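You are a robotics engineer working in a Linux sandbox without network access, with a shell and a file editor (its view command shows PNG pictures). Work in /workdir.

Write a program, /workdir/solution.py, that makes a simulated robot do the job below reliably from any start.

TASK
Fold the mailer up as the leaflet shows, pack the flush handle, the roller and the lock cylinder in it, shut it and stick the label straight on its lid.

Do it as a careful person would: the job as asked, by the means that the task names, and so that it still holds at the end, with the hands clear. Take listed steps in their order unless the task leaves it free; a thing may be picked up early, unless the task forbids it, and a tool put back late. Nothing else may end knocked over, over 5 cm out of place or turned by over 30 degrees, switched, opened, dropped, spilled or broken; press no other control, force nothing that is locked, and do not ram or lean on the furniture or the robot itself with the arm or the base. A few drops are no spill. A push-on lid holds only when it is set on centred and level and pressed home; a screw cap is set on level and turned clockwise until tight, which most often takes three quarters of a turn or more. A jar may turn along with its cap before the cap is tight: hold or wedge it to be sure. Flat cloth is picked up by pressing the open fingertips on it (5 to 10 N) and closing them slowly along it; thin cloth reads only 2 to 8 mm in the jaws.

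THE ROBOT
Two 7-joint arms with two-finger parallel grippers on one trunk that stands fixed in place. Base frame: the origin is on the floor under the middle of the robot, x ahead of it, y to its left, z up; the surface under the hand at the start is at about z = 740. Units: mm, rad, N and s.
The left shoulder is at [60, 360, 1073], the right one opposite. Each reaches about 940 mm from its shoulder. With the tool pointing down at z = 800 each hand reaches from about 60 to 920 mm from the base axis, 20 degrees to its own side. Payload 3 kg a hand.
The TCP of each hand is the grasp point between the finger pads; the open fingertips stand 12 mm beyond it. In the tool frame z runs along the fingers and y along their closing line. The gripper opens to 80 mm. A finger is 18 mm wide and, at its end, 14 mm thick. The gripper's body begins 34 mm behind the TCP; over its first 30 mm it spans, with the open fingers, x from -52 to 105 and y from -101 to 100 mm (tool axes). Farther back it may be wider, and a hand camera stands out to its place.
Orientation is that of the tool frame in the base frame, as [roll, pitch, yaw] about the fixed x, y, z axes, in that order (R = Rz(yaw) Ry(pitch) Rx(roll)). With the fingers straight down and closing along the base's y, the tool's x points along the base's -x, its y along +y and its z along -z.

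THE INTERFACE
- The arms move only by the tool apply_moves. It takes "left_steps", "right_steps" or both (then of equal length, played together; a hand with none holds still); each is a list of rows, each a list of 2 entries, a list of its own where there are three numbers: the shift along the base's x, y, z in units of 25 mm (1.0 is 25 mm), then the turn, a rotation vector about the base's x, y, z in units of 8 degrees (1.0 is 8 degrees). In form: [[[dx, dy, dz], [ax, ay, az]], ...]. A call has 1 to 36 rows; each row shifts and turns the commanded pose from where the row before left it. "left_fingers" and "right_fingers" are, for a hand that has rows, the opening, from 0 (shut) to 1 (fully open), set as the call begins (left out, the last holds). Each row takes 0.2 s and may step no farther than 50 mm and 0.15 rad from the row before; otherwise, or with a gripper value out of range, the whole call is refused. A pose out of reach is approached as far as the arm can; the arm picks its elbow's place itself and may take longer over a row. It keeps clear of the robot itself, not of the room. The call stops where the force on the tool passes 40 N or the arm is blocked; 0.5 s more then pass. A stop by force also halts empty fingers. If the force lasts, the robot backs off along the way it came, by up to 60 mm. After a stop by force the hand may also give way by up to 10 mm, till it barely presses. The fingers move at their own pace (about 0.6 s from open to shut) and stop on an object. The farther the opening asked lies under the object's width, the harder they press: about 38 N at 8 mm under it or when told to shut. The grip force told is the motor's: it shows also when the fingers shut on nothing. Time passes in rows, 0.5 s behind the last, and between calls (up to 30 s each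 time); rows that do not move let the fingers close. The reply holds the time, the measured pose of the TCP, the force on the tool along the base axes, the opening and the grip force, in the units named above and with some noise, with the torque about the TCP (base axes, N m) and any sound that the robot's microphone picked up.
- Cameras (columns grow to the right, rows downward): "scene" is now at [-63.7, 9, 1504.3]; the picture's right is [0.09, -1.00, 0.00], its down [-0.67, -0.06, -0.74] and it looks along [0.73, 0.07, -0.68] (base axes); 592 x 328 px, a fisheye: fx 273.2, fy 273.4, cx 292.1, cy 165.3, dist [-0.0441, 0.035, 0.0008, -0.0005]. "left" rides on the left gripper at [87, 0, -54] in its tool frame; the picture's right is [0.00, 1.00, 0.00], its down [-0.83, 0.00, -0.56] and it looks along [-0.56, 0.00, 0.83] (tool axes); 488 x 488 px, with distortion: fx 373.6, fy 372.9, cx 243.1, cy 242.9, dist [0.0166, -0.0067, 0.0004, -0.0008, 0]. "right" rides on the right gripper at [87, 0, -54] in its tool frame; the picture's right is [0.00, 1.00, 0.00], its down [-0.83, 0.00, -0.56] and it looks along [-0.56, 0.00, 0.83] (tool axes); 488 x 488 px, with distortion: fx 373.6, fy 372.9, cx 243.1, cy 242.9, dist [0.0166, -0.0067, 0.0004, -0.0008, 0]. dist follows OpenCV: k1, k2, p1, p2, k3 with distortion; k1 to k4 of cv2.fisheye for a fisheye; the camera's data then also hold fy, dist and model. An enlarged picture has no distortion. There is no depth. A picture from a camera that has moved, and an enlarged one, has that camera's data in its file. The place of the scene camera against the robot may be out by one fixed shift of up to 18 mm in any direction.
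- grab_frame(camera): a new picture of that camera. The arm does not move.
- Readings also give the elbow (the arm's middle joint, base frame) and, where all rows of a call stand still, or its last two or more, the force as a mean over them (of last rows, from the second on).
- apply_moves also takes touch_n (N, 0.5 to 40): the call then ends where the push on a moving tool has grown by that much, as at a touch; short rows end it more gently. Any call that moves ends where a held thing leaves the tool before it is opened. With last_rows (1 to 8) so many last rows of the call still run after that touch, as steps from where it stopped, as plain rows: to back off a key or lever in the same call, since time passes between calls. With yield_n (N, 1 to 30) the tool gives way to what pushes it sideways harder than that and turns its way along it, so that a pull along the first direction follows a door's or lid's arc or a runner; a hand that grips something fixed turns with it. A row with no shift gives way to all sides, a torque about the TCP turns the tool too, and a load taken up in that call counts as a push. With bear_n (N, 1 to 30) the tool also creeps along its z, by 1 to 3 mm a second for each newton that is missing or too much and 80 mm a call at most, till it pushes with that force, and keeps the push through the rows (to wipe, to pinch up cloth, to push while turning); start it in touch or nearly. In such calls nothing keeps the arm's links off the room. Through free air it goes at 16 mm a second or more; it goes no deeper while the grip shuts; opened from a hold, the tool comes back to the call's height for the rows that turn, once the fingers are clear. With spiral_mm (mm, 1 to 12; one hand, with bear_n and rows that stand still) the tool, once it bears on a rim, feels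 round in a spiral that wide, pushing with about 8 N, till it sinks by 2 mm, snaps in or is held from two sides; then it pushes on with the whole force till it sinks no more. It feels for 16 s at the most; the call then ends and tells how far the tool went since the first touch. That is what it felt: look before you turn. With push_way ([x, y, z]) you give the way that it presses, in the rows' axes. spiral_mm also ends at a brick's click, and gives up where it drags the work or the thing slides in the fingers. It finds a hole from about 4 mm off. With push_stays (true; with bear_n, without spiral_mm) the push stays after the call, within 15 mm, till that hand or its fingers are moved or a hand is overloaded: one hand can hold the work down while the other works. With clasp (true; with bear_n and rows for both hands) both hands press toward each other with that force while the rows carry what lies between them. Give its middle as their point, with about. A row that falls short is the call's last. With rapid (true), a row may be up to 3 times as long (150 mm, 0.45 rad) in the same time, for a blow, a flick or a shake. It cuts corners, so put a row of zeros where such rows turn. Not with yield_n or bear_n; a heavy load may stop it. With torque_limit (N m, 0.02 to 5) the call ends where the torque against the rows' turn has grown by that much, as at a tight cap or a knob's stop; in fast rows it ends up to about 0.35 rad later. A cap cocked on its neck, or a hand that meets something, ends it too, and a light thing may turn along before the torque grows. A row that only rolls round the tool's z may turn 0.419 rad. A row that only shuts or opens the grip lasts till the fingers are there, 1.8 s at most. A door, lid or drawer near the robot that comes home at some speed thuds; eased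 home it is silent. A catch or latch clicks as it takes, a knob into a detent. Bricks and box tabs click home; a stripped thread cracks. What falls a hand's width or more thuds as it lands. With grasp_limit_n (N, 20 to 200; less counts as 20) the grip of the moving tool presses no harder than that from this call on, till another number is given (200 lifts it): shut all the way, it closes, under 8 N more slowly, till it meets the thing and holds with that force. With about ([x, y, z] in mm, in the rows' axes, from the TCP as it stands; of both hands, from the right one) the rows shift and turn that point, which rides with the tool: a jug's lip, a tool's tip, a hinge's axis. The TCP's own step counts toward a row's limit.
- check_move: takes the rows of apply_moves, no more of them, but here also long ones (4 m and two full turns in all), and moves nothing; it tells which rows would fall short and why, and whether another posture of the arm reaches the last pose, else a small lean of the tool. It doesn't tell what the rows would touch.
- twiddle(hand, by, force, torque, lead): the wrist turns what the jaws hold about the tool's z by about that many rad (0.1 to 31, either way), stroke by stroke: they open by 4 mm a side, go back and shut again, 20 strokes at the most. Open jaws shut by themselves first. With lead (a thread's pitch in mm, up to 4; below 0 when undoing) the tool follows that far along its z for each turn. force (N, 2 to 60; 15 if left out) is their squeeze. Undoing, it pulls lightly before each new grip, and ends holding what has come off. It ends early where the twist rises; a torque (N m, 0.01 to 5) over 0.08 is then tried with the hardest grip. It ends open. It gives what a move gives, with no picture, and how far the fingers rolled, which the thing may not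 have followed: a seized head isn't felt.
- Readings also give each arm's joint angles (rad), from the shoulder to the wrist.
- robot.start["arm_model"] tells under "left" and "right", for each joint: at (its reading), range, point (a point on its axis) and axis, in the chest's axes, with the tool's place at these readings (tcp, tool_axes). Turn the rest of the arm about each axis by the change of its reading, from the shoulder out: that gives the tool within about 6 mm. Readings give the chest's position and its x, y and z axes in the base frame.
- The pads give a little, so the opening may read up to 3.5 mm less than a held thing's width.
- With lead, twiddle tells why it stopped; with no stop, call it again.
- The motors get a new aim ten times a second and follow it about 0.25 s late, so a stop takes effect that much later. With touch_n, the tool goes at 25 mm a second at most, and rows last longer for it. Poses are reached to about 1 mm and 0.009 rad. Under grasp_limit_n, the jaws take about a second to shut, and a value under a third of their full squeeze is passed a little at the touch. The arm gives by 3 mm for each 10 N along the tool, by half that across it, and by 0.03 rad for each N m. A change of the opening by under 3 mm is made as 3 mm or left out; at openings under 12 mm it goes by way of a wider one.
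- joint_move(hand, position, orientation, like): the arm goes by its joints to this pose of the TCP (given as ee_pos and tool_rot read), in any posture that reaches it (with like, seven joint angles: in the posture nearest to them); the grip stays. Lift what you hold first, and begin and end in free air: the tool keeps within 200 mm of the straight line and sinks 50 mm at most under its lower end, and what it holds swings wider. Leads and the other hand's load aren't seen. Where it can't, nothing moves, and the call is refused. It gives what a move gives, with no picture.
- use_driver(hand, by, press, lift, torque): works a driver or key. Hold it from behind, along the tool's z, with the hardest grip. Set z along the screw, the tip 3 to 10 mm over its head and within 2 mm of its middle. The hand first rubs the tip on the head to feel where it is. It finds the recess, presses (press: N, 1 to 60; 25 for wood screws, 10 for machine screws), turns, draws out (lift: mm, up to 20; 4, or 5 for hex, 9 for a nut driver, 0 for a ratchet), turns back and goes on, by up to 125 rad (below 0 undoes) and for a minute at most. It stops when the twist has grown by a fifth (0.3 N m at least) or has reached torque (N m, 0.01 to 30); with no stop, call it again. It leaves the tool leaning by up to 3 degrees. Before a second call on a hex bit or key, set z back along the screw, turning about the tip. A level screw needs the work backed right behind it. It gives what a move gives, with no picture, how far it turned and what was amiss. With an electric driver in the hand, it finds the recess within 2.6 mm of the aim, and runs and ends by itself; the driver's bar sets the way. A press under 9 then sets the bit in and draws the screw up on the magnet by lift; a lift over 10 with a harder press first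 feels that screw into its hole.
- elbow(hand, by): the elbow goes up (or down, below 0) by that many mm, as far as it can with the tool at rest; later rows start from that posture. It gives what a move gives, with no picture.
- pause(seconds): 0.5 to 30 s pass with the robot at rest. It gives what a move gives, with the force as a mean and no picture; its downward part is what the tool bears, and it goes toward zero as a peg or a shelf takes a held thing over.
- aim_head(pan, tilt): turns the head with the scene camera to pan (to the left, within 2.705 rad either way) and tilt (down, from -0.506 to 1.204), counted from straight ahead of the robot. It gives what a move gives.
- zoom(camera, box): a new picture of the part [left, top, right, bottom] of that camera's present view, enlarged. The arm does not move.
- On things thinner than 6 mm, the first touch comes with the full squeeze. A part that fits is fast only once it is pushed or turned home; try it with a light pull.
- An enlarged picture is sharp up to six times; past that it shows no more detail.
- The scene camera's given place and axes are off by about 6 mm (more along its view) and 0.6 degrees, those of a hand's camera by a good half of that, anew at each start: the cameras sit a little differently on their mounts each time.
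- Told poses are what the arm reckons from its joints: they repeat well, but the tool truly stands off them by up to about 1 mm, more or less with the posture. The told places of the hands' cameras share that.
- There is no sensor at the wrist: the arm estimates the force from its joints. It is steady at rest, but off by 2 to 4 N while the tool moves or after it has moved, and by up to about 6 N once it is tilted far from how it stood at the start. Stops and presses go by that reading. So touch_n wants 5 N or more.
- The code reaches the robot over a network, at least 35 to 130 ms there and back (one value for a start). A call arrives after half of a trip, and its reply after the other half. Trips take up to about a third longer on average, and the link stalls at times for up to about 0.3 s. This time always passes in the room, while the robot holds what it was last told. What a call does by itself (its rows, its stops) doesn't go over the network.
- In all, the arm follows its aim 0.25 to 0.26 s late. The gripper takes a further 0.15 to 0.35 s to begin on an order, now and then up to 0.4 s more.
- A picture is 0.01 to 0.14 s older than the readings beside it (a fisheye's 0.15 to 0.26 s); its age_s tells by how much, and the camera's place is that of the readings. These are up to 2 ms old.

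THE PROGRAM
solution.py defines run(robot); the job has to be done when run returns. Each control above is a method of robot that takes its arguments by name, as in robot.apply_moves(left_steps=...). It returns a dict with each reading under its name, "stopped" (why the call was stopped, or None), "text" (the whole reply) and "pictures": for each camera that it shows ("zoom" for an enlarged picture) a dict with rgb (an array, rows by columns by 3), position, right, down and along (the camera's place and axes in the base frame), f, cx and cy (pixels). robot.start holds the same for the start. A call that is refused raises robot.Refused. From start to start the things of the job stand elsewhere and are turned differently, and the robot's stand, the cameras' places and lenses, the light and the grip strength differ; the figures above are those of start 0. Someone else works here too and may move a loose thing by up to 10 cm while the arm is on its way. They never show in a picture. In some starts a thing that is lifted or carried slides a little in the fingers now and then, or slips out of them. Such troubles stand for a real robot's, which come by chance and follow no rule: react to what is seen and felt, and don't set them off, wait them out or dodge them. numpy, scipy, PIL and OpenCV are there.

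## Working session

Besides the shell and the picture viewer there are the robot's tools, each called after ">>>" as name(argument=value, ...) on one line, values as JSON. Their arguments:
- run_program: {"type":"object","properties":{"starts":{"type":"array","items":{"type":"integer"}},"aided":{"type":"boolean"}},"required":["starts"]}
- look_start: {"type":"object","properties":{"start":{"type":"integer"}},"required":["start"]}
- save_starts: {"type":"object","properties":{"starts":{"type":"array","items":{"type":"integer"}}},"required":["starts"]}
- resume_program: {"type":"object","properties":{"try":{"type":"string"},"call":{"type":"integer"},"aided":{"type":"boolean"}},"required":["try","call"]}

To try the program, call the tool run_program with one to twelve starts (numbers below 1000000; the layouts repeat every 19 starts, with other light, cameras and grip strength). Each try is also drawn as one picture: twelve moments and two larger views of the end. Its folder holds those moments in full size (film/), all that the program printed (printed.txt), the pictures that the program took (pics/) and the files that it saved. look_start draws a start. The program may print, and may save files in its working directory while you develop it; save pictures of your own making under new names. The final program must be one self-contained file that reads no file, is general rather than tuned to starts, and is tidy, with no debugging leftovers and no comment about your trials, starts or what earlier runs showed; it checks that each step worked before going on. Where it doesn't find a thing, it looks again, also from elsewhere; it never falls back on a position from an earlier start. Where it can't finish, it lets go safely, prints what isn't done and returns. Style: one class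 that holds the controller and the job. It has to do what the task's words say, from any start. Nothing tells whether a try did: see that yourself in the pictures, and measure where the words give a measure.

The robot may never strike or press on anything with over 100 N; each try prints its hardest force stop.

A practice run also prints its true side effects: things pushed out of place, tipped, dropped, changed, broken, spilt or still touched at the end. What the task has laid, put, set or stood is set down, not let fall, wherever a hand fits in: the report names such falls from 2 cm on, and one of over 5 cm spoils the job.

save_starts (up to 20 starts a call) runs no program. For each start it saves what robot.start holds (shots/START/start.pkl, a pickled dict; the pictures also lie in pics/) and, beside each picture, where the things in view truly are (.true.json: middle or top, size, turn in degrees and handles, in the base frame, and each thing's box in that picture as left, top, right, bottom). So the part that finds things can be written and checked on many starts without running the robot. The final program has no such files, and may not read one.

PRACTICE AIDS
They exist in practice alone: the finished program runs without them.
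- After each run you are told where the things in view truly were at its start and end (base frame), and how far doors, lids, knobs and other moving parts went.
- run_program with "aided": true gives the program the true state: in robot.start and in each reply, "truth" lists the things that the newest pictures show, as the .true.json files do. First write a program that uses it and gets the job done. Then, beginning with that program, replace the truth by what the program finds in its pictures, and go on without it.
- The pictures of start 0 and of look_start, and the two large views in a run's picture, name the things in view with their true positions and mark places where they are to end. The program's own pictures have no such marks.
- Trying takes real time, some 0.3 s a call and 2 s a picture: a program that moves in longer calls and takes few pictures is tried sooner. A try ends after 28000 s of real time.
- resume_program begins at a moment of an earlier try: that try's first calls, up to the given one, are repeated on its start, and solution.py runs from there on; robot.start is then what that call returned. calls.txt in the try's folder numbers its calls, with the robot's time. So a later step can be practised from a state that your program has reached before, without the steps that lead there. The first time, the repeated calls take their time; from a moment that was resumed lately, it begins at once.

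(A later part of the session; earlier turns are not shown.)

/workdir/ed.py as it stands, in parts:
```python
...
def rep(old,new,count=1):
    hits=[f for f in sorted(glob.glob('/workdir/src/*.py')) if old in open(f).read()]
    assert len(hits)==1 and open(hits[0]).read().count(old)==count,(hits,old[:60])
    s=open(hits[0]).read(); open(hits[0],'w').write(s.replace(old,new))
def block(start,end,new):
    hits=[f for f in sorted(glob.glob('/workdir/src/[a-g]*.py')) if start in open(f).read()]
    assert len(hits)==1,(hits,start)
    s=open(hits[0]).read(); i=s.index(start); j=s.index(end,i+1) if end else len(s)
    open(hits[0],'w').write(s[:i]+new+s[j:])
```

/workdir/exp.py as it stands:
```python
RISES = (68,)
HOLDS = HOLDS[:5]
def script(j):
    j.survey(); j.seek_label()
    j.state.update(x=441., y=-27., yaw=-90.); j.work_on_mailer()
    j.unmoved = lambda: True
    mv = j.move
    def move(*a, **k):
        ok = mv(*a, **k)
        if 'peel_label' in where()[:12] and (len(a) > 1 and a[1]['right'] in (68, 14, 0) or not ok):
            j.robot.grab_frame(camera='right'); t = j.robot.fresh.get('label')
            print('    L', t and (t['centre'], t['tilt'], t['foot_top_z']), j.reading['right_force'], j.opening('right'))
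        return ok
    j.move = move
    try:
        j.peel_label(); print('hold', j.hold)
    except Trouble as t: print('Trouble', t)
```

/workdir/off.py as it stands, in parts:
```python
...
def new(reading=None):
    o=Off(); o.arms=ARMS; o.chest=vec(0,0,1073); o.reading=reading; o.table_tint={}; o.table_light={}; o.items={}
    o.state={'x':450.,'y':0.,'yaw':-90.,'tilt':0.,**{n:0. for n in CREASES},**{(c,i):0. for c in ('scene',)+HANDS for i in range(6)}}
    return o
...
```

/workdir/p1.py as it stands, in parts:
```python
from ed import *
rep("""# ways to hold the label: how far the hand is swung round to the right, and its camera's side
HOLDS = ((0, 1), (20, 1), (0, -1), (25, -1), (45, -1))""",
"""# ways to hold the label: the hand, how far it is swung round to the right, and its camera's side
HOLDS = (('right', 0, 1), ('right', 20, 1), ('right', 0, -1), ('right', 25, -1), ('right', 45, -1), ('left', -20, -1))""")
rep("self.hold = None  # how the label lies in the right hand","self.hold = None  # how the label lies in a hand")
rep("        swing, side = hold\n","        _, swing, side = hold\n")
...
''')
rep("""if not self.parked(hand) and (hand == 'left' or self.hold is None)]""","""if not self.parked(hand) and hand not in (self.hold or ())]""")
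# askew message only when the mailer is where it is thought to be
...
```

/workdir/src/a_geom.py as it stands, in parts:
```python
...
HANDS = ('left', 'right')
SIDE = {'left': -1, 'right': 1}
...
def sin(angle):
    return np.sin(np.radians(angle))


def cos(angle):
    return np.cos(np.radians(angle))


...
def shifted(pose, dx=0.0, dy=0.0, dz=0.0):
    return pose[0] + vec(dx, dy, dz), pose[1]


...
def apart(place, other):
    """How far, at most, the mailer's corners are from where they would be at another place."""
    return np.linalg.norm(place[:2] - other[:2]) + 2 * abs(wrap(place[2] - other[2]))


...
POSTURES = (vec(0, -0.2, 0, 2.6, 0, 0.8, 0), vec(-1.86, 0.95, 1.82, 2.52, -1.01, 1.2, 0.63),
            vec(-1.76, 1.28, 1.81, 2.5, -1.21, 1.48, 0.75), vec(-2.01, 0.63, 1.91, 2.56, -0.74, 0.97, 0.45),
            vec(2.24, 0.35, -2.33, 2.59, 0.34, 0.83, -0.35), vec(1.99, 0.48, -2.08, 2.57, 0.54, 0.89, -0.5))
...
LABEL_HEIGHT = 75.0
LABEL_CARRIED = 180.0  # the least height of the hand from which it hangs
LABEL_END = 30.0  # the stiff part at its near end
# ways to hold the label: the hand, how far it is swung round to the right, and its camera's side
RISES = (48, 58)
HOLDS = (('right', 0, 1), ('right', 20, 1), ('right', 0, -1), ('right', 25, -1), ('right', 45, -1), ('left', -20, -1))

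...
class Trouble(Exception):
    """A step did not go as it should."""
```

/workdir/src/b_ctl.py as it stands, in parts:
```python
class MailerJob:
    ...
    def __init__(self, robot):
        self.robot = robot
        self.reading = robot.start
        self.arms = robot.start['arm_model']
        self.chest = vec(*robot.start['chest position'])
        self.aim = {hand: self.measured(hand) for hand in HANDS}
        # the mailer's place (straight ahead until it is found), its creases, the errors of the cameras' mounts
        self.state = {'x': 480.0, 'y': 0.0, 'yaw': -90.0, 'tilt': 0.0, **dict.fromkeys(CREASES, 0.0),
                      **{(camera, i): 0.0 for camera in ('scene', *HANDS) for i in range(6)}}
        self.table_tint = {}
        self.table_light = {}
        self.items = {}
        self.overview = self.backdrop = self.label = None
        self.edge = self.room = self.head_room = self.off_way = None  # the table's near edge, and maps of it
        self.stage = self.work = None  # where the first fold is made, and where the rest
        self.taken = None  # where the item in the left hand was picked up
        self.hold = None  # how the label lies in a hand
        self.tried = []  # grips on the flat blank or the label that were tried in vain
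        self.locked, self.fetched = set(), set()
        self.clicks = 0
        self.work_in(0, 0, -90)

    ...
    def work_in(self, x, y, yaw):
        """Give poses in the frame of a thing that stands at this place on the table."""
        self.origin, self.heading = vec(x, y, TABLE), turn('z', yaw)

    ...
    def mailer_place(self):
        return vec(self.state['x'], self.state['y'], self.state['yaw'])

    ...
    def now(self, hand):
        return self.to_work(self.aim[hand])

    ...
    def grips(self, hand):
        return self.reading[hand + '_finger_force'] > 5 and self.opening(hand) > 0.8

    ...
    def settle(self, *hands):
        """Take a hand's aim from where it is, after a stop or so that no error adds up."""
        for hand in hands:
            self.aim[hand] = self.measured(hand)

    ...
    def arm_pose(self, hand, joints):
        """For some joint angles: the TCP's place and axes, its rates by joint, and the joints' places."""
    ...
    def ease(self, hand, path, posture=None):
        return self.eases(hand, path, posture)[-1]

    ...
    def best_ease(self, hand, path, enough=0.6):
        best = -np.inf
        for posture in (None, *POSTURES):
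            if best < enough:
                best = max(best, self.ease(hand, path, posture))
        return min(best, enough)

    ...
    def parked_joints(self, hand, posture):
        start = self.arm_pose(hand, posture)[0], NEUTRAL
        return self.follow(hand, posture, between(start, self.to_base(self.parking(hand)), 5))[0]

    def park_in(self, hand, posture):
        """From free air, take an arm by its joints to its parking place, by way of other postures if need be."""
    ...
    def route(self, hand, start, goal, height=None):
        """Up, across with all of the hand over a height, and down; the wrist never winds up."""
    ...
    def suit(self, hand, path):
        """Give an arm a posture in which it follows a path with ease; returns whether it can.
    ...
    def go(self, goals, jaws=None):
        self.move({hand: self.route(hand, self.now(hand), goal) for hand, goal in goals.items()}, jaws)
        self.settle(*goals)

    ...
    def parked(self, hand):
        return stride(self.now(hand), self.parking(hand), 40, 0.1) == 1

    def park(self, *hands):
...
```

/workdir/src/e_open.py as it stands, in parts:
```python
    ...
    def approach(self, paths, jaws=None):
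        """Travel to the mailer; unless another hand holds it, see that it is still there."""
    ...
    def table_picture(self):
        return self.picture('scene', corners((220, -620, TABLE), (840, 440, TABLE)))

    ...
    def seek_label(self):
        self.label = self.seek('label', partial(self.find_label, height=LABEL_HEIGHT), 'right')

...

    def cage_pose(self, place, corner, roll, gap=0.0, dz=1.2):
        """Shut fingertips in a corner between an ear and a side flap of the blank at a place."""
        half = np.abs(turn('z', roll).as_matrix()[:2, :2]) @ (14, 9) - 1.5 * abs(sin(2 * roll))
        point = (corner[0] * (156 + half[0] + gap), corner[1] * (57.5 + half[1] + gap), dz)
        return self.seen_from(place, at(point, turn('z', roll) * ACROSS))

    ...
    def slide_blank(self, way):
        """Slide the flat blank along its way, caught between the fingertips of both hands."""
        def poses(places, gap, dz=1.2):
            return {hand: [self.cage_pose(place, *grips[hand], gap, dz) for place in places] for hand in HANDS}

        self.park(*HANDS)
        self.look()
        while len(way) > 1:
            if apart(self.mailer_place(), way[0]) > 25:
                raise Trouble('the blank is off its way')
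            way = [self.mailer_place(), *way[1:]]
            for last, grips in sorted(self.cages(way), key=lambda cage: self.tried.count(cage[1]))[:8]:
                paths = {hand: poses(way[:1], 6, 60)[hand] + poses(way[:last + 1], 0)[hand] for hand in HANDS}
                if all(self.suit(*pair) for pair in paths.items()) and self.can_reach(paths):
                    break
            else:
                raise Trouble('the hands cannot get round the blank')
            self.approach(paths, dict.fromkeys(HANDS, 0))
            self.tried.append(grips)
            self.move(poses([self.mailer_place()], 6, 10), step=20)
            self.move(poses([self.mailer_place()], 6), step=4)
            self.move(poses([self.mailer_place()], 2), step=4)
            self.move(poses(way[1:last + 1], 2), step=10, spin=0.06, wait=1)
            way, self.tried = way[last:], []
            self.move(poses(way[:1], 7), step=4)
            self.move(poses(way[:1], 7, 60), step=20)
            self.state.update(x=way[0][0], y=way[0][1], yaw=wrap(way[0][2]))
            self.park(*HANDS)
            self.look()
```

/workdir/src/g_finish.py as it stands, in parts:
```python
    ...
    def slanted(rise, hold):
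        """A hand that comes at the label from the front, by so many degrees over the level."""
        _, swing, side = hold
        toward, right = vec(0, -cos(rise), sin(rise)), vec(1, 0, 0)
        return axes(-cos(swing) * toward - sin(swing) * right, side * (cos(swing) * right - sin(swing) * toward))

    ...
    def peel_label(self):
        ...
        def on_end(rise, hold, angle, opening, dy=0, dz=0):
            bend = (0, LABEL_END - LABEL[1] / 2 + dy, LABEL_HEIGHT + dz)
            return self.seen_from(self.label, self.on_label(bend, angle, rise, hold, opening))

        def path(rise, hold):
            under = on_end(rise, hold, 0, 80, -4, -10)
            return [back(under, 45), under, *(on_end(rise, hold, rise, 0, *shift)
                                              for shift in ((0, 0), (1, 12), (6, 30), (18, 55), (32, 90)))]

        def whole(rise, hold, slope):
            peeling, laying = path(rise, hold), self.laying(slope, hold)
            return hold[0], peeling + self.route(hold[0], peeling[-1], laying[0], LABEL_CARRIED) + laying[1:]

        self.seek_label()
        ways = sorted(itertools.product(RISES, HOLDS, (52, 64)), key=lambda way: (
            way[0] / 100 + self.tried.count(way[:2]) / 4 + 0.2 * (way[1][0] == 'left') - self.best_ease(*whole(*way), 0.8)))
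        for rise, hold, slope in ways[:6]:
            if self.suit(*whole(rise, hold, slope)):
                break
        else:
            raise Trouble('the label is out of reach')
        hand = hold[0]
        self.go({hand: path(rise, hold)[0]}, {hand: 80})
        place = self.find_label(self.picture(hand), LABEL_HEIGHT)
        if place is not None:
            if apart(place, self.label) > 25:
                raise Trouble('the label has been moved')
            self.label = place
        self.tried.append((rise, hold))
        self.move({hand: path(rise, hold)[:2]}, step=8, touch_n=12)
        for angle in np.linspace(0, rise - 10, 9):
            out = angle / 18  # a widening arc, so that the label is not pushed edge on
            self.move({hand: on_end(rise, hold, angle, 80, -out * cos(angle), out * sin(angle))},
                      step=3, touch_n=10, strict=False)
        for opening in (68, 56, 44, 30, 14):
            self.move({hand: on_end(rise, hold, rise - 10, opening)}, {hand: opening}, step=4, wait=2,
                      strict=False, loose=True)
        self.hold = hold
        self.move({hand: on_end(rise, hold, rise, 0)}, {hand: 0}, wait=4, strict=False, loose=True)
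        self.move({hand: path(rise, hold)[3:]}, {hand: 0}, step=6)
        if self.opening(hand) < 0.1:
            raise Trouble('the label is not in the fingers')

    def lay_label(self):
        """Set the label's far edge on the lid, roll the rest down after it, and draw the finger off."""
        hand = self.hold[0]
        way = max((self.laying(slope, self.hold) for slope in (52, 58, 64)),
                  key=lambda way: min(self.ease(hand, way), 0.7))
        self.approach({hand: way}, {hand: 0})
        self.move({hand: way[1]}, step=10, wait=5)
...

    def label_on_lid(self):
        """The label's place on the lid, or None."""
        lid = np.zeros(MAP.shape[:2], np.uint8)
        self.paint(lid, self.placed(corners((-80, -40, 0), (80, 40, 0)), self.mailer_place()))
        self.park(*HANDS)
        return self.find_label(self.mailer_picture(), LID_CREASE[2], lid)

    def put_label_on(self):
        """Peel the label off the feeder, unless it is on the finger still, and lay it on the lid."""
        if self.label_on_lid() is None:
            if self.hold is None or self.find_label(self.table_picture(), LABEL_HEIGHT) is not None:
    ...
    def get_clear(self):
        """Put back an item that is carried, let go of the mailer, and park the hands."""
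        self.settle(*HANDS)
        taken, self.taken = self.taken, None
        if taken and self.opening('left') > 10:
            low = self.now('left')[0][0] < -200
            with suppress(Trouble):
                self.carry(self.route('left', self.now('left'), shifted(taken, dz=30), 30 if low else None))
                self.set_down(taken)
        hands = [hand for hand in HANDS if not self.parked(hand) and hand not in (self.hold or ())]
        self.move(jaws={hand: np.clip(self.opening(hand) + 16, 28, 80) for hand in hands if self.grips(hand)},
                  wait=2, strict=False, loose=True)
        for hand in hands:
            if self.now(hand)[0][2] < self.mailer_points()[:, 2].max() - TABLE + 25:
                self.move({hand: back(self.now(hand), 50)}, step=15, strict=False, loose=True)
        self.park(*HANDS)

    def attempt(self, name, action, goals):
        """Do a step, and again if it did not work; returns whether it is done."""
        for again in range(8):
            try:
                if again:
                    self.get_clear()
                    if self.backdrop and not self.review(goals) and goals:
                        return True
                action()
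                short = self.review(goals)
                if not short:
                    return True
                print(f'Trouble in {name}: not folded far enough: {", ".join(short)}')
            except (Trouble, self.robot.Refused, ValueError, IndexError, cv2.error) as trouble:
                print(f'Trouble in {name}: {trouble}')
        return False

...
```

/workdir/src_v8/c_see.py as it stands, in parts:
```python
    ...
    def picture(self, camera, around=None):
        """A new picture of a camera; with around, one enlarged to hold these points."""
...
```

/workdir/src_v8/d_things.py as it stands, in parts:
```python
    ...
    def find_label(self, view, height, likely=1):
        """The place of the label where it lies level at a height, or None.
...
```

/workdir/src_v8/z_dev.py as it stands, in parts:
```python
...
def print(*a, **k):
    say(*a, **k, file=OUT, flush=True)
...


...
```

```bash
cd /workdir && cat > p4.py <<'E'
from ed import *
import re
rep("""# ways to hold the label: the hand, how far it is swung round to the right, and its camera's side
RISES = (48, 58)
HOLDS = (('right', 0, 1), ('right', 20, 1), ('right', 0, -1), ('right', 25, -1), ('right', 45, -1), ('left', -20, -1))""",
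"""# ways to hold the label: how far the hand is swung round to the right, and its camera's side
HOLDS = ((0, 1), (20, 1), (0, -1), (25, -1), (45, -1))""")
rep("self.hold = None  # how the label lies in a hand","self.hold = None  # how the label lies in the right hand")
rep("        _, swing, side = hold\n","        swing, side = hold\n")
block("        def whole(rise, hold, slope):","    def label_on_lid(self):",'''        def whole(rise, hold, slope):
            peeling, laying = path(rise, hold), self.laying(slope, hold)
            return peeling + self.route('right', peeling[-1], laying[0], LABEL_CARRIED) + laying[1:]

        self.seek_label()
        ways = sorted(itertools.product((48, 58, 68), HOLDS, (52, 64)), key=lambda way: (
            way[0] / 100 + self.tried.count(way[:2]) / 4 - self.best_ease('right', whole(*way), 0.8)))
        for rise, hold, slope in ways[:6]:
            if self.suit('right', whole(rise, hold, slope)):
                break
        else:
            raise Trouble('the label is out of reach')
        self.go({'right': path(rise, hold)[0]}, {'right': 80})
        place = self.find_label(self.picture('right'), LABEL_HEIGHT)
        if place is not None:
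            if apart(place, self.label) > 25:
                raise Trouble('the label has been moved')
            self.label = place
        self.tried.append((rise, hold))
        self.move({'right': path(rise, hold)[:2]}, step=8, touch_n=12)
        for angle in np.linspace(0, rise - 10, 9):
            out = angle / 18  # a widening arc, so that the label is not pushed edge on
            self.move({'right': on_end(rise, hold, angle, 80, -out * cos(angle), out * sin(angle))},
                      step=3, touch_n=10, strict=False)
        for opening in (68, 56, 44, 30, 14):
            self.move({'right': on_end(rise, hold, rise - 10, opening)}, {'right': opening},
                      step=4, wait=2, strict=False, loose=True)
        self.hold = hold
        self.move({'right': on_end(rise, hold, rise, 0)}, {'right': 0}, wait=4, strict=False, loose=True)
        self.move({'right': path(rise, hold)[3:]}, {'right': 0}, step=6)
        if self.opening('right') < 0.1:
            raise Trouble('the label is not in the fingers')

    def lay_label(self):
        """Set the label's far edge on the lid, roll the rest down after it, and draw the finger off."""
        way = max((self.laying(slope, self.hold) for slope in (52, 58, 64)),
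                  key=lambda way: min(self.ease('right', way), 0.7))
        self.approach({'right': way}, {'right': 0})
        self.move({'right': way[1]}, step=10, wait=5)
        self.move({'right': way[2:6]}, step=4, loose=True)
        self.move({'right': way[6]}, step=1.5, touch_n=8, strict=False, loose=True)
        down = self.now('right')
        self.move(jaws={'right': 22}, wait=5, loose=True)
        self.move({'right': [shifted(down, dy=-4, dz=4), shifted(down, dy=-36, dz=4)]}, step=4, loose=True)
        self.move({'right': shifted(down, dy=-36, dz=55)})

''')
rep("""if not self.parked(hand) and hand not in (self.hold or ())]""","""if not self.parked(hand) and (hand == 'left' or self.hold is None)]""")
E
python3 p4.py; cat src/f_fold.py
```

```text
    # ---- folding the tray

    def pinch(self, hand, path, opening=36, distance=70):
        """Come at a panel along the fingers and shut them on it, at the first pose of a path."""
        path = listed(path)
        self.approach({hand: [back(path[0], distance), *path]}, {hand: opening})
        self.move({hand: path[0]}, step=20)
        self.move(jaws={hand: 0}, wait=2)
        self.check_grip(hand)

    def check_grip(self, *hands):
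        if not all(0.8 < self.opening(hand) < 9 for hand in hands):
            raise Trouble('the card is not in the fingers')

    def overbend(self, hand, there, home, hold, opening=36, distance=70):
        """Pinch a panel, bend it too far, hold it so for some rows, and lead it to where it rests."""
        self.pinch(hand, there + home, opening, distance)
        self.move({hand: there[1:]}, wait=hold)
        self.check_grip(hand)
        self.move({hand: home}, wait=1)
        self.let_go(hand, 28, distance)

    def raise_flap(self, hand, name):
        """Bend up one of two opposite flaps.

        The back of a finger presses on the flap's edge and lifts it by friction, while the other
        hand stems against the push: at the other flap's edge, or holding it if it stands already.
        Once the flap stays a little off the table, the finger goes under it for the rest.
        """
        length, y, top, opening, last_tilt, lean = FLAPS[name]
        crease, other = PANELS[f'right {name}'][1][0], OTHER[hand]
        lean_rot = turn('x', -lean) * ACROSS
        flat = self.state[f'{other} {name}'] < 45

        def finger(side, x, z, tilt=0):
            s = SIDE[side]
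            return at((s * x, y, z + 4), turn('y', s * tilt) * lean_rot,
                      (-5 * np.sign(lean), s * (opening / 2 + 14), 8))

        def overlap(angle):
            return np.interp(angle, (0, 20, 33, 45, 60, 90), (4.2, 3.9, 3.4, 2.3, 1.5, 1))

        def arc(angle):
            if angle < 90:
                return finger(hand, crease + length * cos(angle) + 1.5 * sin(angle) - overlap(angle),
                              max(length * sin(angle) - np.interp(angle, (45, 60), (8, 11)), 0.7))
            return finger(hand, crease + (length - 12) * cos(angle) + 1.5 * sin(angle) - 1,
                          1.5 + (length - 12) * sin(angle) - 1.5 * cos(angle), min(angle - 90, last_tilt))

        def strut(angle):
            return finger(hand, crease + (length - 4.2) * cos(angle), 0.7 + (length - 4.2) * sin(angle))

        def brace(by):
            if flat:
                return finger(other, crease + length - by, 0.7)
            return at((SIDE[other] * (crease - by), y + 2, 14), lean_rot)

        start = np.clip(self.state[f'{hand} {name}'], 10, 75)
        near = shifted(arc(start), SIDE[hand] * 12)
        paths = {hand: [shifted(near, dz=11), near, arc(45), arc(top)],
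                 other: [shifted(brace(-8), dz=11) if flat else back(brace(0), 60), brace(0)]}
        self.approach(paths, {hand: opening, other: opening if flat else 36})
        self.move({hand: near, other: brace(-7 * flat)}, step=3 if flat else 12)
        if not flat:
            self.move(jaws={other: 0}, wait=2)
            self.check_grip(other)
        if start < 12:
            self.move({hand: strut(0), other: brace(4.2)}, step=3, wait=1)
            self.move({hand: [strut(angle) for angle in (8, 16, 24, 32)]}, step=4, wait=1)
            self.move({hand: [shifted(near, dz=22), near], other: brace(0)}, step=6)
        for angles, step, wait in (((10,), 3, 1), ((20, 26, 33, 39, 45, 52, 60, 75, 90), 4, 0),
                                   (np.linspace(90, top, 8)[1:], 8, 50), (np.linspace(top, 100, 5)[1:], 12, 0)):
            angles = np.maximum(angles, start)
            self.move({hand: [arc(angle) for angle in angles], other: [brace(overlap(angle)) for angle in angles]},
                      step=step, wait=wait)
        self.state.update({f'{hand} {name}': 88, **({f'{hand} top': 6} if name == 'inner' else {})})
        self.move({hand: [finger(hand, crease + 12, length), finger(hand, crease + 20, 100)]}, step=12)
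        self.let_go(other, max(opening, 24), 70)

    def crease_inner_wall(self, hand):
        """Crease an inner wall; if the blank has been moved while it is still flat, make room anew."""
        if apart(self.mailer_place(), self.stage) > 45 and max(self.state[f'{side} inner'] for side in HANDS) < 10:
            self.make_room()
        self.raise_flap(hand, 'inner')

    def rock_forward(self):
        """Carry the blank to its place by the inner walls, and press it down on its front wall.

        It is stood on that wall's edge, so that the push goes through the fingers and doesn't
        twist it in them. As it rises it is moved away from the trunk, which would cramp the wrists.
        """
        start, bent = self.mailer_place(), max(self.state['front'], 0)
        work = vec(*self.work[:2], start[2] + wrap(self.work[2] - start[2]))

        def grips(tilt=0.0, slope=0.0, lift=0.0, place=work):
            share = np.interp(tilt, (20, 70), (0, 1))
            shift = (share * np.clip(work[1], -40, 40), share * (max(510, self.edge + 122) - work[0]) - 59 * (1 - cos(slope)),
                     59 * sin(slope) - 1.5 * (1 - cos(slope)) + lift)
            poses = [shifted(about((vec(s * 175.5, 25, 42), turn('x', -52) * ACROSS), FRONT_CREASE, turn('x', tilt)), *shift)
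                     for s in SIDE.values()]
            return [self.seen_from(place, pose) for pose in poses]

        def paths(pairs):
            return dict(zip(HANDS, map(list, zip(*pairs))))

        carry = [grips(lift=4, place=place) for place in np.linspace(start, work, 5)]
        rise = [grips(tilt, max(tilt - bent, 0), 7) for tilt in np.linspace(0, 72, 10)[1:]]
        press = [grips(*angles, -0.5) for angles in np.linspace((72, 72 - bent), (85, 0), 13)]
        home = [grips(tilt, 0, -min(0.5, tilt / 40)) for tilt in np.linspace(85, 0, 18)[1:]]
        above = [back(pose, 45) for pose in grips(place=start)]
        self.approach(paths([above, *carry, *rise, *press, *home]), dict.fromkeys(HANDS, 36))
        self.move(paths([grips(place=start)]), step=20)
        self.move(jaws=dict.fromkeys(HANDS, 0), wait=2)
        self.check_grip(*HANDS)
        self.move(paths(carry), step=20, spin=0.05)
        self.state.update(x=work[0], y=work[1], yaw=wrap(work[2]))
        self.move(paths(rise), step=25)
        self.move(paths(press), step=6, wait=50)
        self.state['front'] = 47
        self.move(paths(home), step=15, wait=1)
        self.move(jaws=dict.fromkeys(HANDS, 30), wait=2, loose=True)
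        self.move(paths([grips(lift=70)]), step=20)

    def far_hand(self):
        """The hand whose arm is less cramped at the mailer's front."""
        return 'left' if self.state['y'] < 0 else 'right'

    def bend_front_wall(self):
        """Pinch the front wall by its top edge and bend it inward as far as the hand can go."""
        hand = self.far_hand()
        x = -SIDE[hand] * np.clip(100 - abs(self.state['y']), 30, 70)

        def pose(angle):
            up = vec(0, -cos(angle), sin(angle))
            return at(FRONT_CREASE + (x, 0, 0) + 40.5 * up, axes(-up, (SIDE[hand], 0, 0)))

        self.overbend(hand, [pose(angle) for angle in np.linspace(max(self.state['front'], 55), 126, 12)],
                      [pose(angle) for angle in np.linspace(126, 76, 8)[1:]], 120, distance=35)
        self.state['front'] = 74

    def hold_handle(self, hand):
        """Hold the blank down by an inner wall, in a posture that also suits rolling that side up."""
        s = SIDE[hand]
        grip = about((vec(s * 175.5, 0, 42), ACROSS), (s * 175.2, 0, 2), turn('y', s * 12))
        self.pinch(hand, [about(grip, BACK_CREASE, turn('x', -self.state['tilt'])),
                          (vec(s * 150, -8, 50), turn('y', s * 38) * ACROSS), (vec(s * 104, -8, 36), ACROSS)], 44, 60)
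        self.move({hand: grip}, step=8)
        self.state.update({f'{hand} inner': 72, 'back': self.state['back'] + self.state['tilt'], 'tilt': 0})

    def hold_front(self, hand, x=68, z=50, lean=30):
        self.pinch(hand, (vec(SIDE[hand] * x, -57.5, z), turn('y', SIDE[hand] * lean) * ALONG[hand]), 30, 60)

    @staticmethod
    def on_ear(hand, end, wall, ear, height, out, slant, dz=0.0):
        """A pinch on an ear (end -1: front, 1: back) while its wall and it stand at these angles."""
        s = SIDE[hand]
        up, inward = vec(0, end * cos(wall), sin(wall)), vec(0, -end * sin(wall), cos(wall))
        along = cos(ear) * vec(s, 0, 0) + sin(ear) * inward
        return (vec(s * 104.8, end * 56.5, 1.5 + dz) + height * up + out * along,
                axes(-cos(slant) * up - sin(slant) * along, cos(slant) * along - sin(slant) * up))

    def crank_front_wall(self):
        """Turn a front ear outward, and use it as a crank to overbend the front wall."""
        hand = self.far_hand()
        start = min(self.state['front'] + 16, 88), self.state[f'{hand} front ear']

        def pose(wall, ear):
            return self.on_ear(hand, -1, wall, ear, 44, 37, 16, -1.0 * (wall > 90))

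        way = [(92, -20), (95, -45), (99, -70), *((wall, -96) for wall in np.linspace(105, 145, 8))]
        self.hold_handle(OTHER[hand])
        self.overbend(hand, [pose(*angles) for angles in [start] + way],
                      [pose(*angles) for angles in way[-2::-1] + [(87, 0), (87, 20), (87, 0)]], 80, 46, 35)
        self.state.update({'front': 84, f'{hand} front ear': 0})
        self.let_go(OTHER[hand], 44, 60)

    def fold_front_ear(self, hand):
        s, wall = SIDE[hand], self.state['front']
        up, inward = vec(0, -cos(wall), sin(wall)), vec(0, sin(wall), cos(wall))

        def pose(angle):
            along = cos(angle) * vec(s, 0, 0) + sin(angle) * inward
            return at(FRONT_CREASE + (s * 104.8, 0, 0) + 39 * along + 27 * up, axes(-up, along))

        self.hold_handle(OTHER[hand])
        self.overbend(hand, [pose(angle) for angle in np.linspace(self.state[f'{hand} front ear'], 138, 20)],
                      [pose(angle) for angle in np.linspace(138, 80, 9)[1:]], 60, distance=50)
        self.state[f'{hand} front ear'] = 80
        self.let_go(OTHER[hand], 44, 60)

    def raise_back_wall(self):
        """Lift the back wall by its left ear, in two grips; the left hand then holds it upright."""
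        def first(wall):
            return self.on_ear('left', 1, wall, self.state['left back ear'], 27, 38, 44, -min(1.5, wall / 13))

        def second(share):
            wall, ear = (self.state[name] + (goal - self.state[name]) * share
                         for name, goal in (('back', 90), ('left back ear', 68)))
            return self.on_ear('left', 1, wall, ear, 35, 43, 10, -5 * min(1, 3 * share))

        if self.state['back'] < 18:
            self.overbend('left', [first(wall) for wall in np.linspace(max(self.state['back'], 0), 61, 9)],
                          [first(wall) for wall in np.linspace(61, 34, 5)[1:]], 40)
            self.state['back'] = 26
            self.park('left')
            self.look(('back',))
        path = [second(share) for share in np.linspace(0, 1, 9)]
        self.pinch('left', path, 36, 35)
        self.move({'left': path[1:]}, wait=2)
        self.check_grip('left')
        self.state.update({'back': 90, 'left back ear': 68})

    def lift_outer_wall(self, hand):
        """With the inner wall in hand, bend the outer wall up so that a finger fits under it."""
        s = SIDE[hand]

        def pose(wall, handle, pull=0.0):
            x = 108.3 + 59 * cos(wall) + 6.9 * cos(wall + 6) + 40.5 * cos(handle) - pull
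            z = 1.5 + 59 * sin(wall) + 6.9 * sin(wall + 6) + 40.5 * sin(handle)
            return vec(s * x, 0, z), turn('y', s * (90 - handle)) * ACROSS

        self.move({hand: [pose(wall, 78 + 0.48 * wall, min(2, wall / 7.5))
                          for wall in np.linspace(0, 50, 9)[1:]]}, wait=20)
        self.check_grip(hand)
        self.move({hand: [pose(wall, 102) for wall in np.linspace(50, 27, 4)[1:]]})
        self.let_go(hand, 50, 60)
        self.state[f'{hand} outer'] = 25

    def roll_side(self, hand):
        """Push the outer wall upright and squeeze the inner one down over the ears; returns whether it clicked.

        The tabs land on the base beside their slots. Shut jaws draw them past the slots, and
        as the jaws part under a firm push, they drop in.
        """
        s = SIDE[hand]

        def pose(x, z, tilt, opening):
            return at((s * x, -8, z), turn('y', s * tilt) * ACROSS, (0, -s * opening / 2, 12))

        def under(wall):
            if wall < 52:
                return pose(103.7 + 66 * cos(wall), 66 * sin(wall) - 7.6, 38, 80)
            radius = 56 - (wall - 52) / 7.6
            return pose(108.3 + radius * cos(wall) + 1.5 * sin(wall), 1.5 + radius * sin(wall) - 1.5 * cos(wall), 38, 80)

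        start = pose(182, 11, 38, 80)
        above = back(shifted(start, dz=10), 70)
        if self.parked(hand):
            self.travel({hand: [above, start, pose(110, 24, 0, 12)]}, {hand: 80})
        self.move({hand: above}, {hand: 80})
        self.move({hand: [back(shifted(start, dz=5), 20), start]}, step=15)
        self.move({hand: [under(wall) for wall in np.linspace(27, 90, 12)]}, step=8)
        self.move({hand: pose(110.8, 52, 38, 44)}, {hand: 44}, step=6, wait=2, loose=True)
        self.move({hand: [pose(110.8, 52, 15, 44), pose(110.8, 46, 0, 44)]}, step=6, spin=0.08, loose=True)
        self.clicks = 0
        self.state.update({f'{hand} outer': 50, f'{hand} top': 40})
        for opening, z in ((37, 38), (30, 31), (23, 27), (17, 25), (12, 24)):
            self.move({hand: pose(110.3, z, 0, opening)}, {hand: opening}, wait=2, strict=False, loose=True)
        for push, opening in ((20, 12), (30, 13), *((15, 0), (30, 0), (30, 13)) * 6):
            if self.clicks < 2:
                self.take(self.robot.apply_moves(**{hand + '_steps': [[[0] * 3] * 2] * 10, hand + '_fingers': opening / 80},
                                                 bear_n=push, push_stays=True))
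        self.settle(hand)
        if self.clicks:
            self.locked |= {'tilt', 'front', 'back', *(f'{hand} {name}' for name in ('outer', 'top', 'inner', 'front ear', 'back ear'))}
            self.state.update(dict.fromkeys(self.locked, 89.5), tilt=0)
        self.move({hand: shifted(self.now(hand), dz=8)}, {hand: 24}, wait=2, strict=False)
        self.move({hand: shifted(self.now(hand), dz=65)}, step=20, strict=False)
        self.settle(hand)
        return self.clicks > 0

    def lock_side(self, hand):
        if not any(self.roll_side(hand) for _ in range(3)):
            raise Trouble(f'the {hand} wall did not click home')

    def fold_right_side(self):
        flat = self.state['right outer'] < 15
        if flat:
            self.hold_handle('right')
        else:
            self.hold_front('right', 55, 58, 10)
        self.raise_back_wall()
        if flat:
            self.lift_outer_wall('right')
        else:
            self.let_go('right', 24)
            self.park('right')
        self.lock_side('right')
        self.let_go('left', 30, 60)
        self.state['left back ear'] = 80

    def fold_left_side(self):
        self.hold_front('right')
        if self.state['left outer'] < 15:
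            self.hold_handle('left')
            self.lift_outer_wall('left')
        self.lock_side('left')
        self.let_go('right', 24)
        self.move({'left': (vec(-160, -8, 150), turn('y', -20) * ACROSS)})
```

```bash
cd /workdir && cat > p5.py <<'E'
from ed import *
rep('''        def poses(places, gap, dz=1.2):
            return {hand: [self.cage_pose(place, *grips[hand], gap, dz) for place in places] for hand in HANDS}
''','''        def poses(places, gap, dz=0):
            low = (1.4, 1.9, 1.0)[self.misses % 3]
            return {hand: [self.cage_pose(place, *grips[hand], gap, low + dz) for place in places] for hand in HANDS}
''')
rep('''            self.move(poses([self.mailer_place()], 6, 10), step=20)
''','''            self.move(poses([self.mailer_place()], 6, 6), step=20)
            self.settle(*HANDS)
''')
rep("roll, gap=0.0, dz=1.2):","roll, gap=0.0, dz=0.0):")
rep('''        self.park(*HANDS)
        place = find(self.table_picture())
''','''        self.park(*HANDS)
        for arm in HANDS:
            if -SIDE[arm] * self.reading[arm + '_elbow'][1] < 280:
                self.park_in(arm, POSTURES[0])
        place = find(self.table_picture())
''')
rep('''        for again in range(8):
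            try:
                if again:
''','''        for self.misses in range(8):
            try:
                if self.misses:
''')
rep('''        self.clicks = 0
        self.work_in(0, 0, -90)''','''        self.clicks = self.misses = 0
        self.work_in(0, 0, -90)''')
E
python3 p5.py; python3 - <<'E'
import re
s=open('/workdir/src/g_finish.py').read()
s=s.replace('''        for self.misses in range(8):
            try:
                if self.misses:
''','''        for misses in range(8):
            self.misses = misses
            try:
                if misses:
''')
open('/workdir/src/g_finish.py','w').write(s)
E
: > exp.py; python3 build.py; python3 - <<'E'
import sys; sys.path.insert(0,'/workdir')
from t import *
o=new()
for y in (-60,0,60):
  o.state['y']=y
  print([[round(o.arm_pose(h,o.parked_joints(h,p))[3][3,1]) for p in POSTURES] for h in HANDS])
E
grep -n elbow mock.py; sh ms.sh 0 16
```

```text
[[365, 617, 666, 543, 280, 230], [-372, -624, -670, -553, -301, -257]]
[[365, 617, 666, 543, 280, 230], [-365, -617, -666, -543, -280, -230]]
[[372, 624, 670, 553, 301, 257], [-365, -617, -666, -543, -280, -230]]
== 0   edge 224.0 start [ 425.7  -70.9 -112. ] stage [398.  40. -90.] work [398. -20. -90.] 14   hold (45, -1) end @557 t=1040
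  cages 14 [(13, {'left': ((-1, -1), 180), 'right': ((1, 1), 270)}), (9, {'left'
  [95] suit left 0.43 True [398. 301. 764.] suit < raise_flap
  [133] suit left 0.21 True [458. 214. 810.] suit < rock_forward
  [135] suit right 0.20 True [ 458. -137.  810.] suit < rock_forward
  [208] suit left 0.34 True [337. 131. 819.] suit < pinch
  [229] suit left 0.37 True [332. 123. 830.] suit < pinch
  [251] suit right 0.28 True [ 332. -165.  830.] suit < pinch
== 16   edge 232.0 start [ 335.1 -154.  -103. ] stage [ 366.  -60. -100.] work [406. -20. -90.] 7   hold (25, -1) end @566 t=1045
  cages 7 [(6, {'left': ((-1, -1), 0), 'right': ((1, 1), 270)}), (3, {'left': ((
  [56] suit left 0.32 True [458. 222. 857.] suit < pick < set_aside
  [91] suit right 0.17 True [ 320. -318.  765.] suit < raise_flap
  [131] suit left 0.36 True [456. 101. 810.] suit < rock_forward
  [133] suit right 0.36 True [ 394. -245.  810.] suit < rock_forward
  [206] suit left 0.28 True [347. 129. 819.] suit < pinch
  [249] suit right 0.29 True [ 340. -167.  830.] suit < pinch
  [451] suit left 0.35 True [452. 219. 857.] suit < pick < pack
```

```bash
cd /workdir && sed -i "s/_elbow'\]\[1\] < 280/_elbow'][1] < 320/" src/e_open.py && python3 build.py && grep -n "elbow'" solution.py && cp -r src src_v9
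```

```text
1108:            if -SIDE[arm] * self.reading[arm + '_elbow'][1] < 320:
```

>>> run_program(starts=[5700,5701,5702,5703,5705,5707,5709,5712,5714,5716,5717,5718], aided=true)

```text
start 5700: the program ran to its end; ended at 1258 s after 601 calls; force stops 0; side effects: none; picture: runs/115_start5700/film.png
truly, at the start (base frame, mm): mailer middle [426.0, -71.0, 741.0], turned -112.0 degrees; flush handle middle [552.0, 188.0, 748.0], turned 176.0 degrees; mailer inside top [429.0, -72.0, 743.0], turned -112.0 degrees; roller middle [304.0, 232.0, 748.0], turned -121.0 degrees; lock cylinder middle [402.0, 249.0, 747.0], turned -85.0 degrees; label middle [359.0, -407.0, 815.0], turned -96.0 degrees; mailer back wall middle [506.0, -102.0, 741.0], turned to -0.0 degrees (shut 90.0, open 0.0); mailer left inner wall middle [500.0, 118.0, 741.0], turned to 0.0 degrees (shut 90.0, open 0.0); mailer lid middle [584.0, -133.0, 741.0], turned to -0.0 degrees (shut 90.0, open 0.0); mailer right back ear middle [457.0, -223.0, 741.0], turned to 0.0 degrees (shut 90.0, open 0.0); mailer right lid wing middle [541.0, -244.0, 741.0], turned to 0.0 degrees (shut 90.0, open 0.0); mailer left wall top middle [488.0, 88.0, 741.0], turned to 0.0 degrees (shut 90.0, open 0.0); mailer right outer wall middle [375.0, -199.0, 741.0], turned to 0.0 degrees (shut 90.0, open 0.0); mailer left front ear middle [394.0, 81.0, 741.0], turned to -0.0 degrees (shut 90.0, open 0.0); mailer left outer wall middle [476.0, 58.0, 741.0], turned to 0.0 degrees (shut 90.0, open 0.0); mailer tuck flap middle [659.0, -163.0, 741.0], turned to -0.0 degrees (shut 90.0, open 0.0)
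truly, at the end (base frame, mm): mailer middle [413.0, -29.0, 741.0], turned -94.0 degrees; label middle [406.0, -47.0, 800.0], turned -94.0 degrees; label feeder middle [396.0, -411.0, 777.0], turned -96.0 degrees; folded blue work t-shirt middle [458.0, 580.0, 769.0], turned -89.0 degrees; folded blue work t-shirt middle [453.0, 582.0, 749.0], turned -91.0 degrees; louvre slat middle [461.0, -645.0, 764.0], turned -90.0 degrees; louvre slat middle [431.0, -645.0, 764.0], turned -90.0 degrees; louvre slat middle [401.0, -645.0, 764.0], turned -90.0 degrees; white keeper strip middle [521.0, -640.0, 746.0], turned -1.0 degrees; louvre slat middle [371.0, -645.0, 764.0], turned -90.0 degrees; white keeper strip middle [573.0, -640.0, 746.0], turned 1.0 degrees; louvre slat middle [341.0, -645.0, 764.0], turned -90.0 degrees; louvre slat middle [311.0, -645.0, 764.0], turned -90.0 degrees; mailer right wall top middle [406.0, -134.0, 801.0], turned to 86.6 degrees (shut 90.0, open 0.0); louvre slat middle [281.0, -645.0, 764.0], turned -90.0 degrees; mailer right outer wall middle [406.0, -137.0, 771.0], turned to 89.5 degrees (shut 90.0, open 0.0)
truly, parts that move: mailer back wall turns from 90 (shut) to 0 (open) degrees: -0 at the start, -0.1 to 91.3 on the way, 91 at the end; mailer left inner wall turns from 90 (shut) to 0 (open) degrees: 0 at the start, 0 to 154.2 on the way, 92.2 at the end; mailer lid turns from 90 (shut) to 0 (open) degrees: -0 at the start, -88.9 to 91.4 on the way, 91.4 at the end; mailer right back ear turns from 90 (shut) to 0 (open) degrees: 0 at the start, 0 to 146.2 on the way, 89.5 at the end; mailer right lid wing turns from 90 (shut) to 0 (open) degrees: 0 at the start, 0 to 150.7 on the way, 89.4 at the end; mailer left wall top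 turns from 90 (shut) to 0 (open) degrees: 0 at the start, -1.4 to 89.1 on the way, 87 at the end; mailer right outer wall turns from 90 (shut) to 0 (open) degrees: 0 at the start, -7.5 to 90.5 on the way, 89.5 at the end; mailer left front ear turns from 90 (shut) to 0 (open) degrees: -0 at the start, -96.9 to 137.9 on the way, 89.5 at the end
Trouble in creasing the left inner wall: not folded far enough: left inner

start 5701: the program ran to its end; ended at 1285 s after 605 calls; force stops 1, the hardest at 40 N; side effects: none; picture: runs/115_start5701/film.png
truly, at the start (base frame, mm): mailer middle [396.0, -66.0, 741.0], turned -52.0 degrees; flush handle middle [277.0, 243.0, 748.0], turned 56.0 degrees; mailer inside top [399.0, -64.0, 743.0], turned -52.0 degrees; roller middle [629.0, 297.0, 748.0], turned -54.0 degrees; lock cylinder middle [359.0, 152.0, 747.0], turned -101.0 degrees; label middle [480.0, -371.0, 815.0], turned -82.0 degrees; mailer tuck flap middle [595.0, 87.0, 741.0], turned to -0.0 degrees (shut 90.0, open 0.0); mailer left lid wing middle [459.0, 132.0, 741.0], turned to 0.0 degrees (shut 90.0, open 0.0); leaflet middle [783.0, 31.0, 873.0], turned -90.0 degrees; mailer lid middle [531.0, 38.0, 741.0], turned to -0.0 degrees (shut 90.0, open 0.0); label feeder middle [518.0, -366.0, 777.0], turned -82.0 degrees; mailer right inner wall middle [520.0, -227.0, 741.0], turned to 0.0 degrees (shut 90.0, open 0.0); mailer left back ear middle [384.0, 88.0, 741.0], turned to 0.0 degrees (shut 90.0, open 0.0); mailer right back ear middle [542.0, -117.0, 741.0], turned to 0.0 degrees (shut 90.0, open 0.0); mailer right outer wall middle [480.0, -175.0, 741.0], turned to -0.0 degrees (shut 90.0, open 0.0); mailer back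 wall middle [464.0, -14.0, 741.0], turned to -0.0 degrees (shut 90.0, open 0.0)
truly, at the end (base frame, mm): mailer middle [394.0, 21.0, 741.0], turned -91.0 degrees; label middle [396.0, 5.0, 800.0], turned -92.0 degrees; label feeder middle [518.0, -366.0, 777.0], turned -82.0 degrees; folded blue work t-shirt middle [458.0, 580.0, 769.0], turned -89.0 degrees; folded blue work t-shirt middle [453.0, 582.0, 749.0], turned -91.0 degrees; louvre slat middle [461.0, -645.0, 764.0], turned -90.0 degrees; louvre slat middle [431.0, -645.0, 764.0], turned -90.0 degrees; louvre slat middle [401.0, -645.0, 764.0], turned -90.0 degrees; white keeper strip middle [521.0, -640.0, 746.0], turned -1.0 degrees; louvre slat middle [371.0, -645.0, 764.0], turned -90.0 degrees; white keeper strip middle [573.0, -640.0, 746.0], turned 1.0 degrees; mailer left wall top middle [397.0, 126.0, 801.0], turned to 87.0 degrees (shut 90.0, open 0.0); louvre slat middle [341.0, -645.0, 764.0], turned -90.0 degrees; louvre slat middle [311.0, -645.0, 764.0], turned -90.0 degrees; mailer left outer wall middle [397.0, 130.0, 771.0], turned to 89.5 degrees (shut 90.0, open 0.0); mailer left inner wall middle [397.0, 123.0, 772.0], turned to 92.3 degrees (shut 90.0, open 0.0)
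truly, parts that move: mailer tuck flap turns from 90 (shut) to 0 (open) degrees: -0 at the start, -0.2 to 113.9 on the way, 88 at the end; mailer left lid wing turns from 90 (shut) to 0 (open) degrees: 0 at the start, -8 to 151.5 on the way, 89.9 at the end; mailer lid turns from 90 (shut) to 0 (open) degrees: -0 at the start, -89.4 to 91.5 on the way, 91.5 at the end; mailer right inner wall turns from 90 (shut) to 0 (open) degrees: 0 at the start, 0 to 154.3 on the way, 97 at the end; mailer left back ear turns from 90 (shut) to 0 (open) degrees: 0 at the start, 0 to 146.1 on the way, 89.5 at the end; mailer right back ear turns from 90 (shut) to 0 (open) degrees: 0 at the start, 0 to 148 on the way, 89.5 at the end; mailer right outer wall turns from 90 (shut) to 0 (open) degrees: -0 at the start, -0.9 to 90.4 on the way, 89.6 at the end; mailer back wall turns from 90 (shut) to 0 (open) degrees: -0 at the start, -0.1 to 91.3 on the way, 90.9 at the end
Trouble in making room: a hand fell short of its way

start 5702: the program ran to its end; ended at 1151 s after 576 calls; force stops 1, the hardest at 40 N; side effects: none; picture: runs/115_start5702/film.png
truly, at the start (base frame, mm): mailer middle [441.0, -182.0, 741.0], turned -80.0 degrees; flush handle middle [578.0, 87.0, 748.0], turned -88.0 degrees; mailer inside top [445.0, -182.0, 743.0], turned -80.0 degrees; roller middle [395.0, 200.0, 748.0], turned -30.0 degrees; lock cylinder middle [509.0, 224.0, 747.0], turned -69.0 degrees; label middle [643.0, -455.0, 815.0], turned -88.0 degrees; mailer right back ear middle [547.0, -296.0, 741.0], turned to 0.0 degrees (shut 90.0, open 0.0); mailer right lid wing middle [630.0, -270.0, 741.0], turned to 0.0 degrees (shut 90.0, open 0.0); mailer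 right outer wall middle [465.0, -318.0, 741.0], turned to 0.0 degrees (shut 90.0, open 0.0); mailer right wall top middle [470.0, -351.0, 741.0], turned to 0.0 degrees (shut 90.0, open 0.0); label feeder middle [681.0, -454.0, 777.0], turned -88.0 degrees; mailer right inner wall middle [476.0, -382.0, 741.0], turned to 0.0 degrees (shut 90.0, open 0.0); mailer back wall middle [526.0, -168.0, 741.0], turned to -0.0 degrees (shut 90.0, open 0.0); mailer lid middle [609.0, -154.0, 741.0], turned to -0.0 degrees (shut 90.0, open 0.0); mailer left back ear middle [503.0, -40.0, 741.0], turned to 0.0 degrees (shut 90.0, open 0.0); mailer left inner wall middle [407.0, 18.0, 741.0], turned to 0.0 degrees (shut 90.0, open 0.0)
truly, at the end (base frame, mm): mailer middle [457.0, -30.0, 741.0], turned -93.0 degrees; label middle [458.0, -51.0, 800.0], turned -93.0 degrees; folded blue work t-shirt middle [558.0, 480.0, 769.0], turned -89.0 degrees; folded blue work t-shirt middle [553.0, 482.0, 749.0], turned -91.0 degrees; label feeder middle [681.0, -454.0, 777.0], turned -88.0 degrees; mailer right wall top middle [453.0, -135.0, 801.0], turned to 85.3 degrees (shut 90.0, open 0.0); mailer right outer wall middle [452.0, -139.0, 771.0], turned to 89.5 degrees (shut 90.0, open 0.0); mailer right inner wall middle [453.0, -132.0, 772.0], turned to 94.0 degrees (shut 90.0, open 0.0); mailer right lid wing middle [454.0, -128.0, 776.0], turned to 89.0 degrees (shut 90.0, open 0.0); mailer right front ear middle [421.0, -134.0, 770.0], turned to 89.5 degrees (shut 90.0, open 0.0); mailer left wall top middle [462.0, 75.0, 801.0], turned to 87.0 degrees (shut 90.0, open 0.0); louvre slat middle [471.0, -745.0, 764.0], turned -90.0 degrees; louvre slat middle [501.0, -745.0,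 764.0], turned -90.0 degrees; louvre slat middle [441.0, -745.0, 764.0], turned -90.0 degrees; louvre slat middle [531.0, -745.0, 764.0], turned -90.0 degrees; mailer left outer wall middle [463.0, 78.0, 771.0], turned to 89.5 degrees (shut 90.0, open 0.0)
truly, parts that move: mailer right back ear turns from 90 (shut) to 0 (open) degrees: 0 at the start, 0 to 145.7 on the way, 89.5 at the end; mailer right lid wing turns from 90 (shut) to 0 (open) degrees: 0 at the start, 0 to 149.5 on the way, 89 at the end; mailer right outer wall turns from 90 (shut) to 0 (open) degrees: 0 at the start, -4.6 to 90.4 on the way, 89.5 at the end; mailer right wall top turns from 90 (shut) to 0 (open) degrees: 0 at the start, 0 to 87.6 on the way, 85.3 at the end; mailer right inner wall turns from 90 (shut) to 0 (open) degrees: 0 at the start, 0 to 154.4 on the way, 94 at the end; mailer back wall turns from 90 (shut) to 0 (open) degrees: -0 at the start, -0.1 to 91.3 on the way, 90.9 at the end; mailer lid turns from 90 (shut) to 0 (open) degrees: -0 at the start, -88.9 to 91.5 on the way, 91.5 at the end; mailer left back ear turns from 90 (shut) to 0 (open) degrees: 0 at the start, 0 to 146.1 on the way, 89.5 at the end
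Trouble in creasing the left inner wall: not folded far enough: left inner

start 5703: the program ran to its end; ended at 1193 s after 576 calls; force stops 1, the hardest at 40 N; side effects: none; picture: runs/115_start5703/film.png
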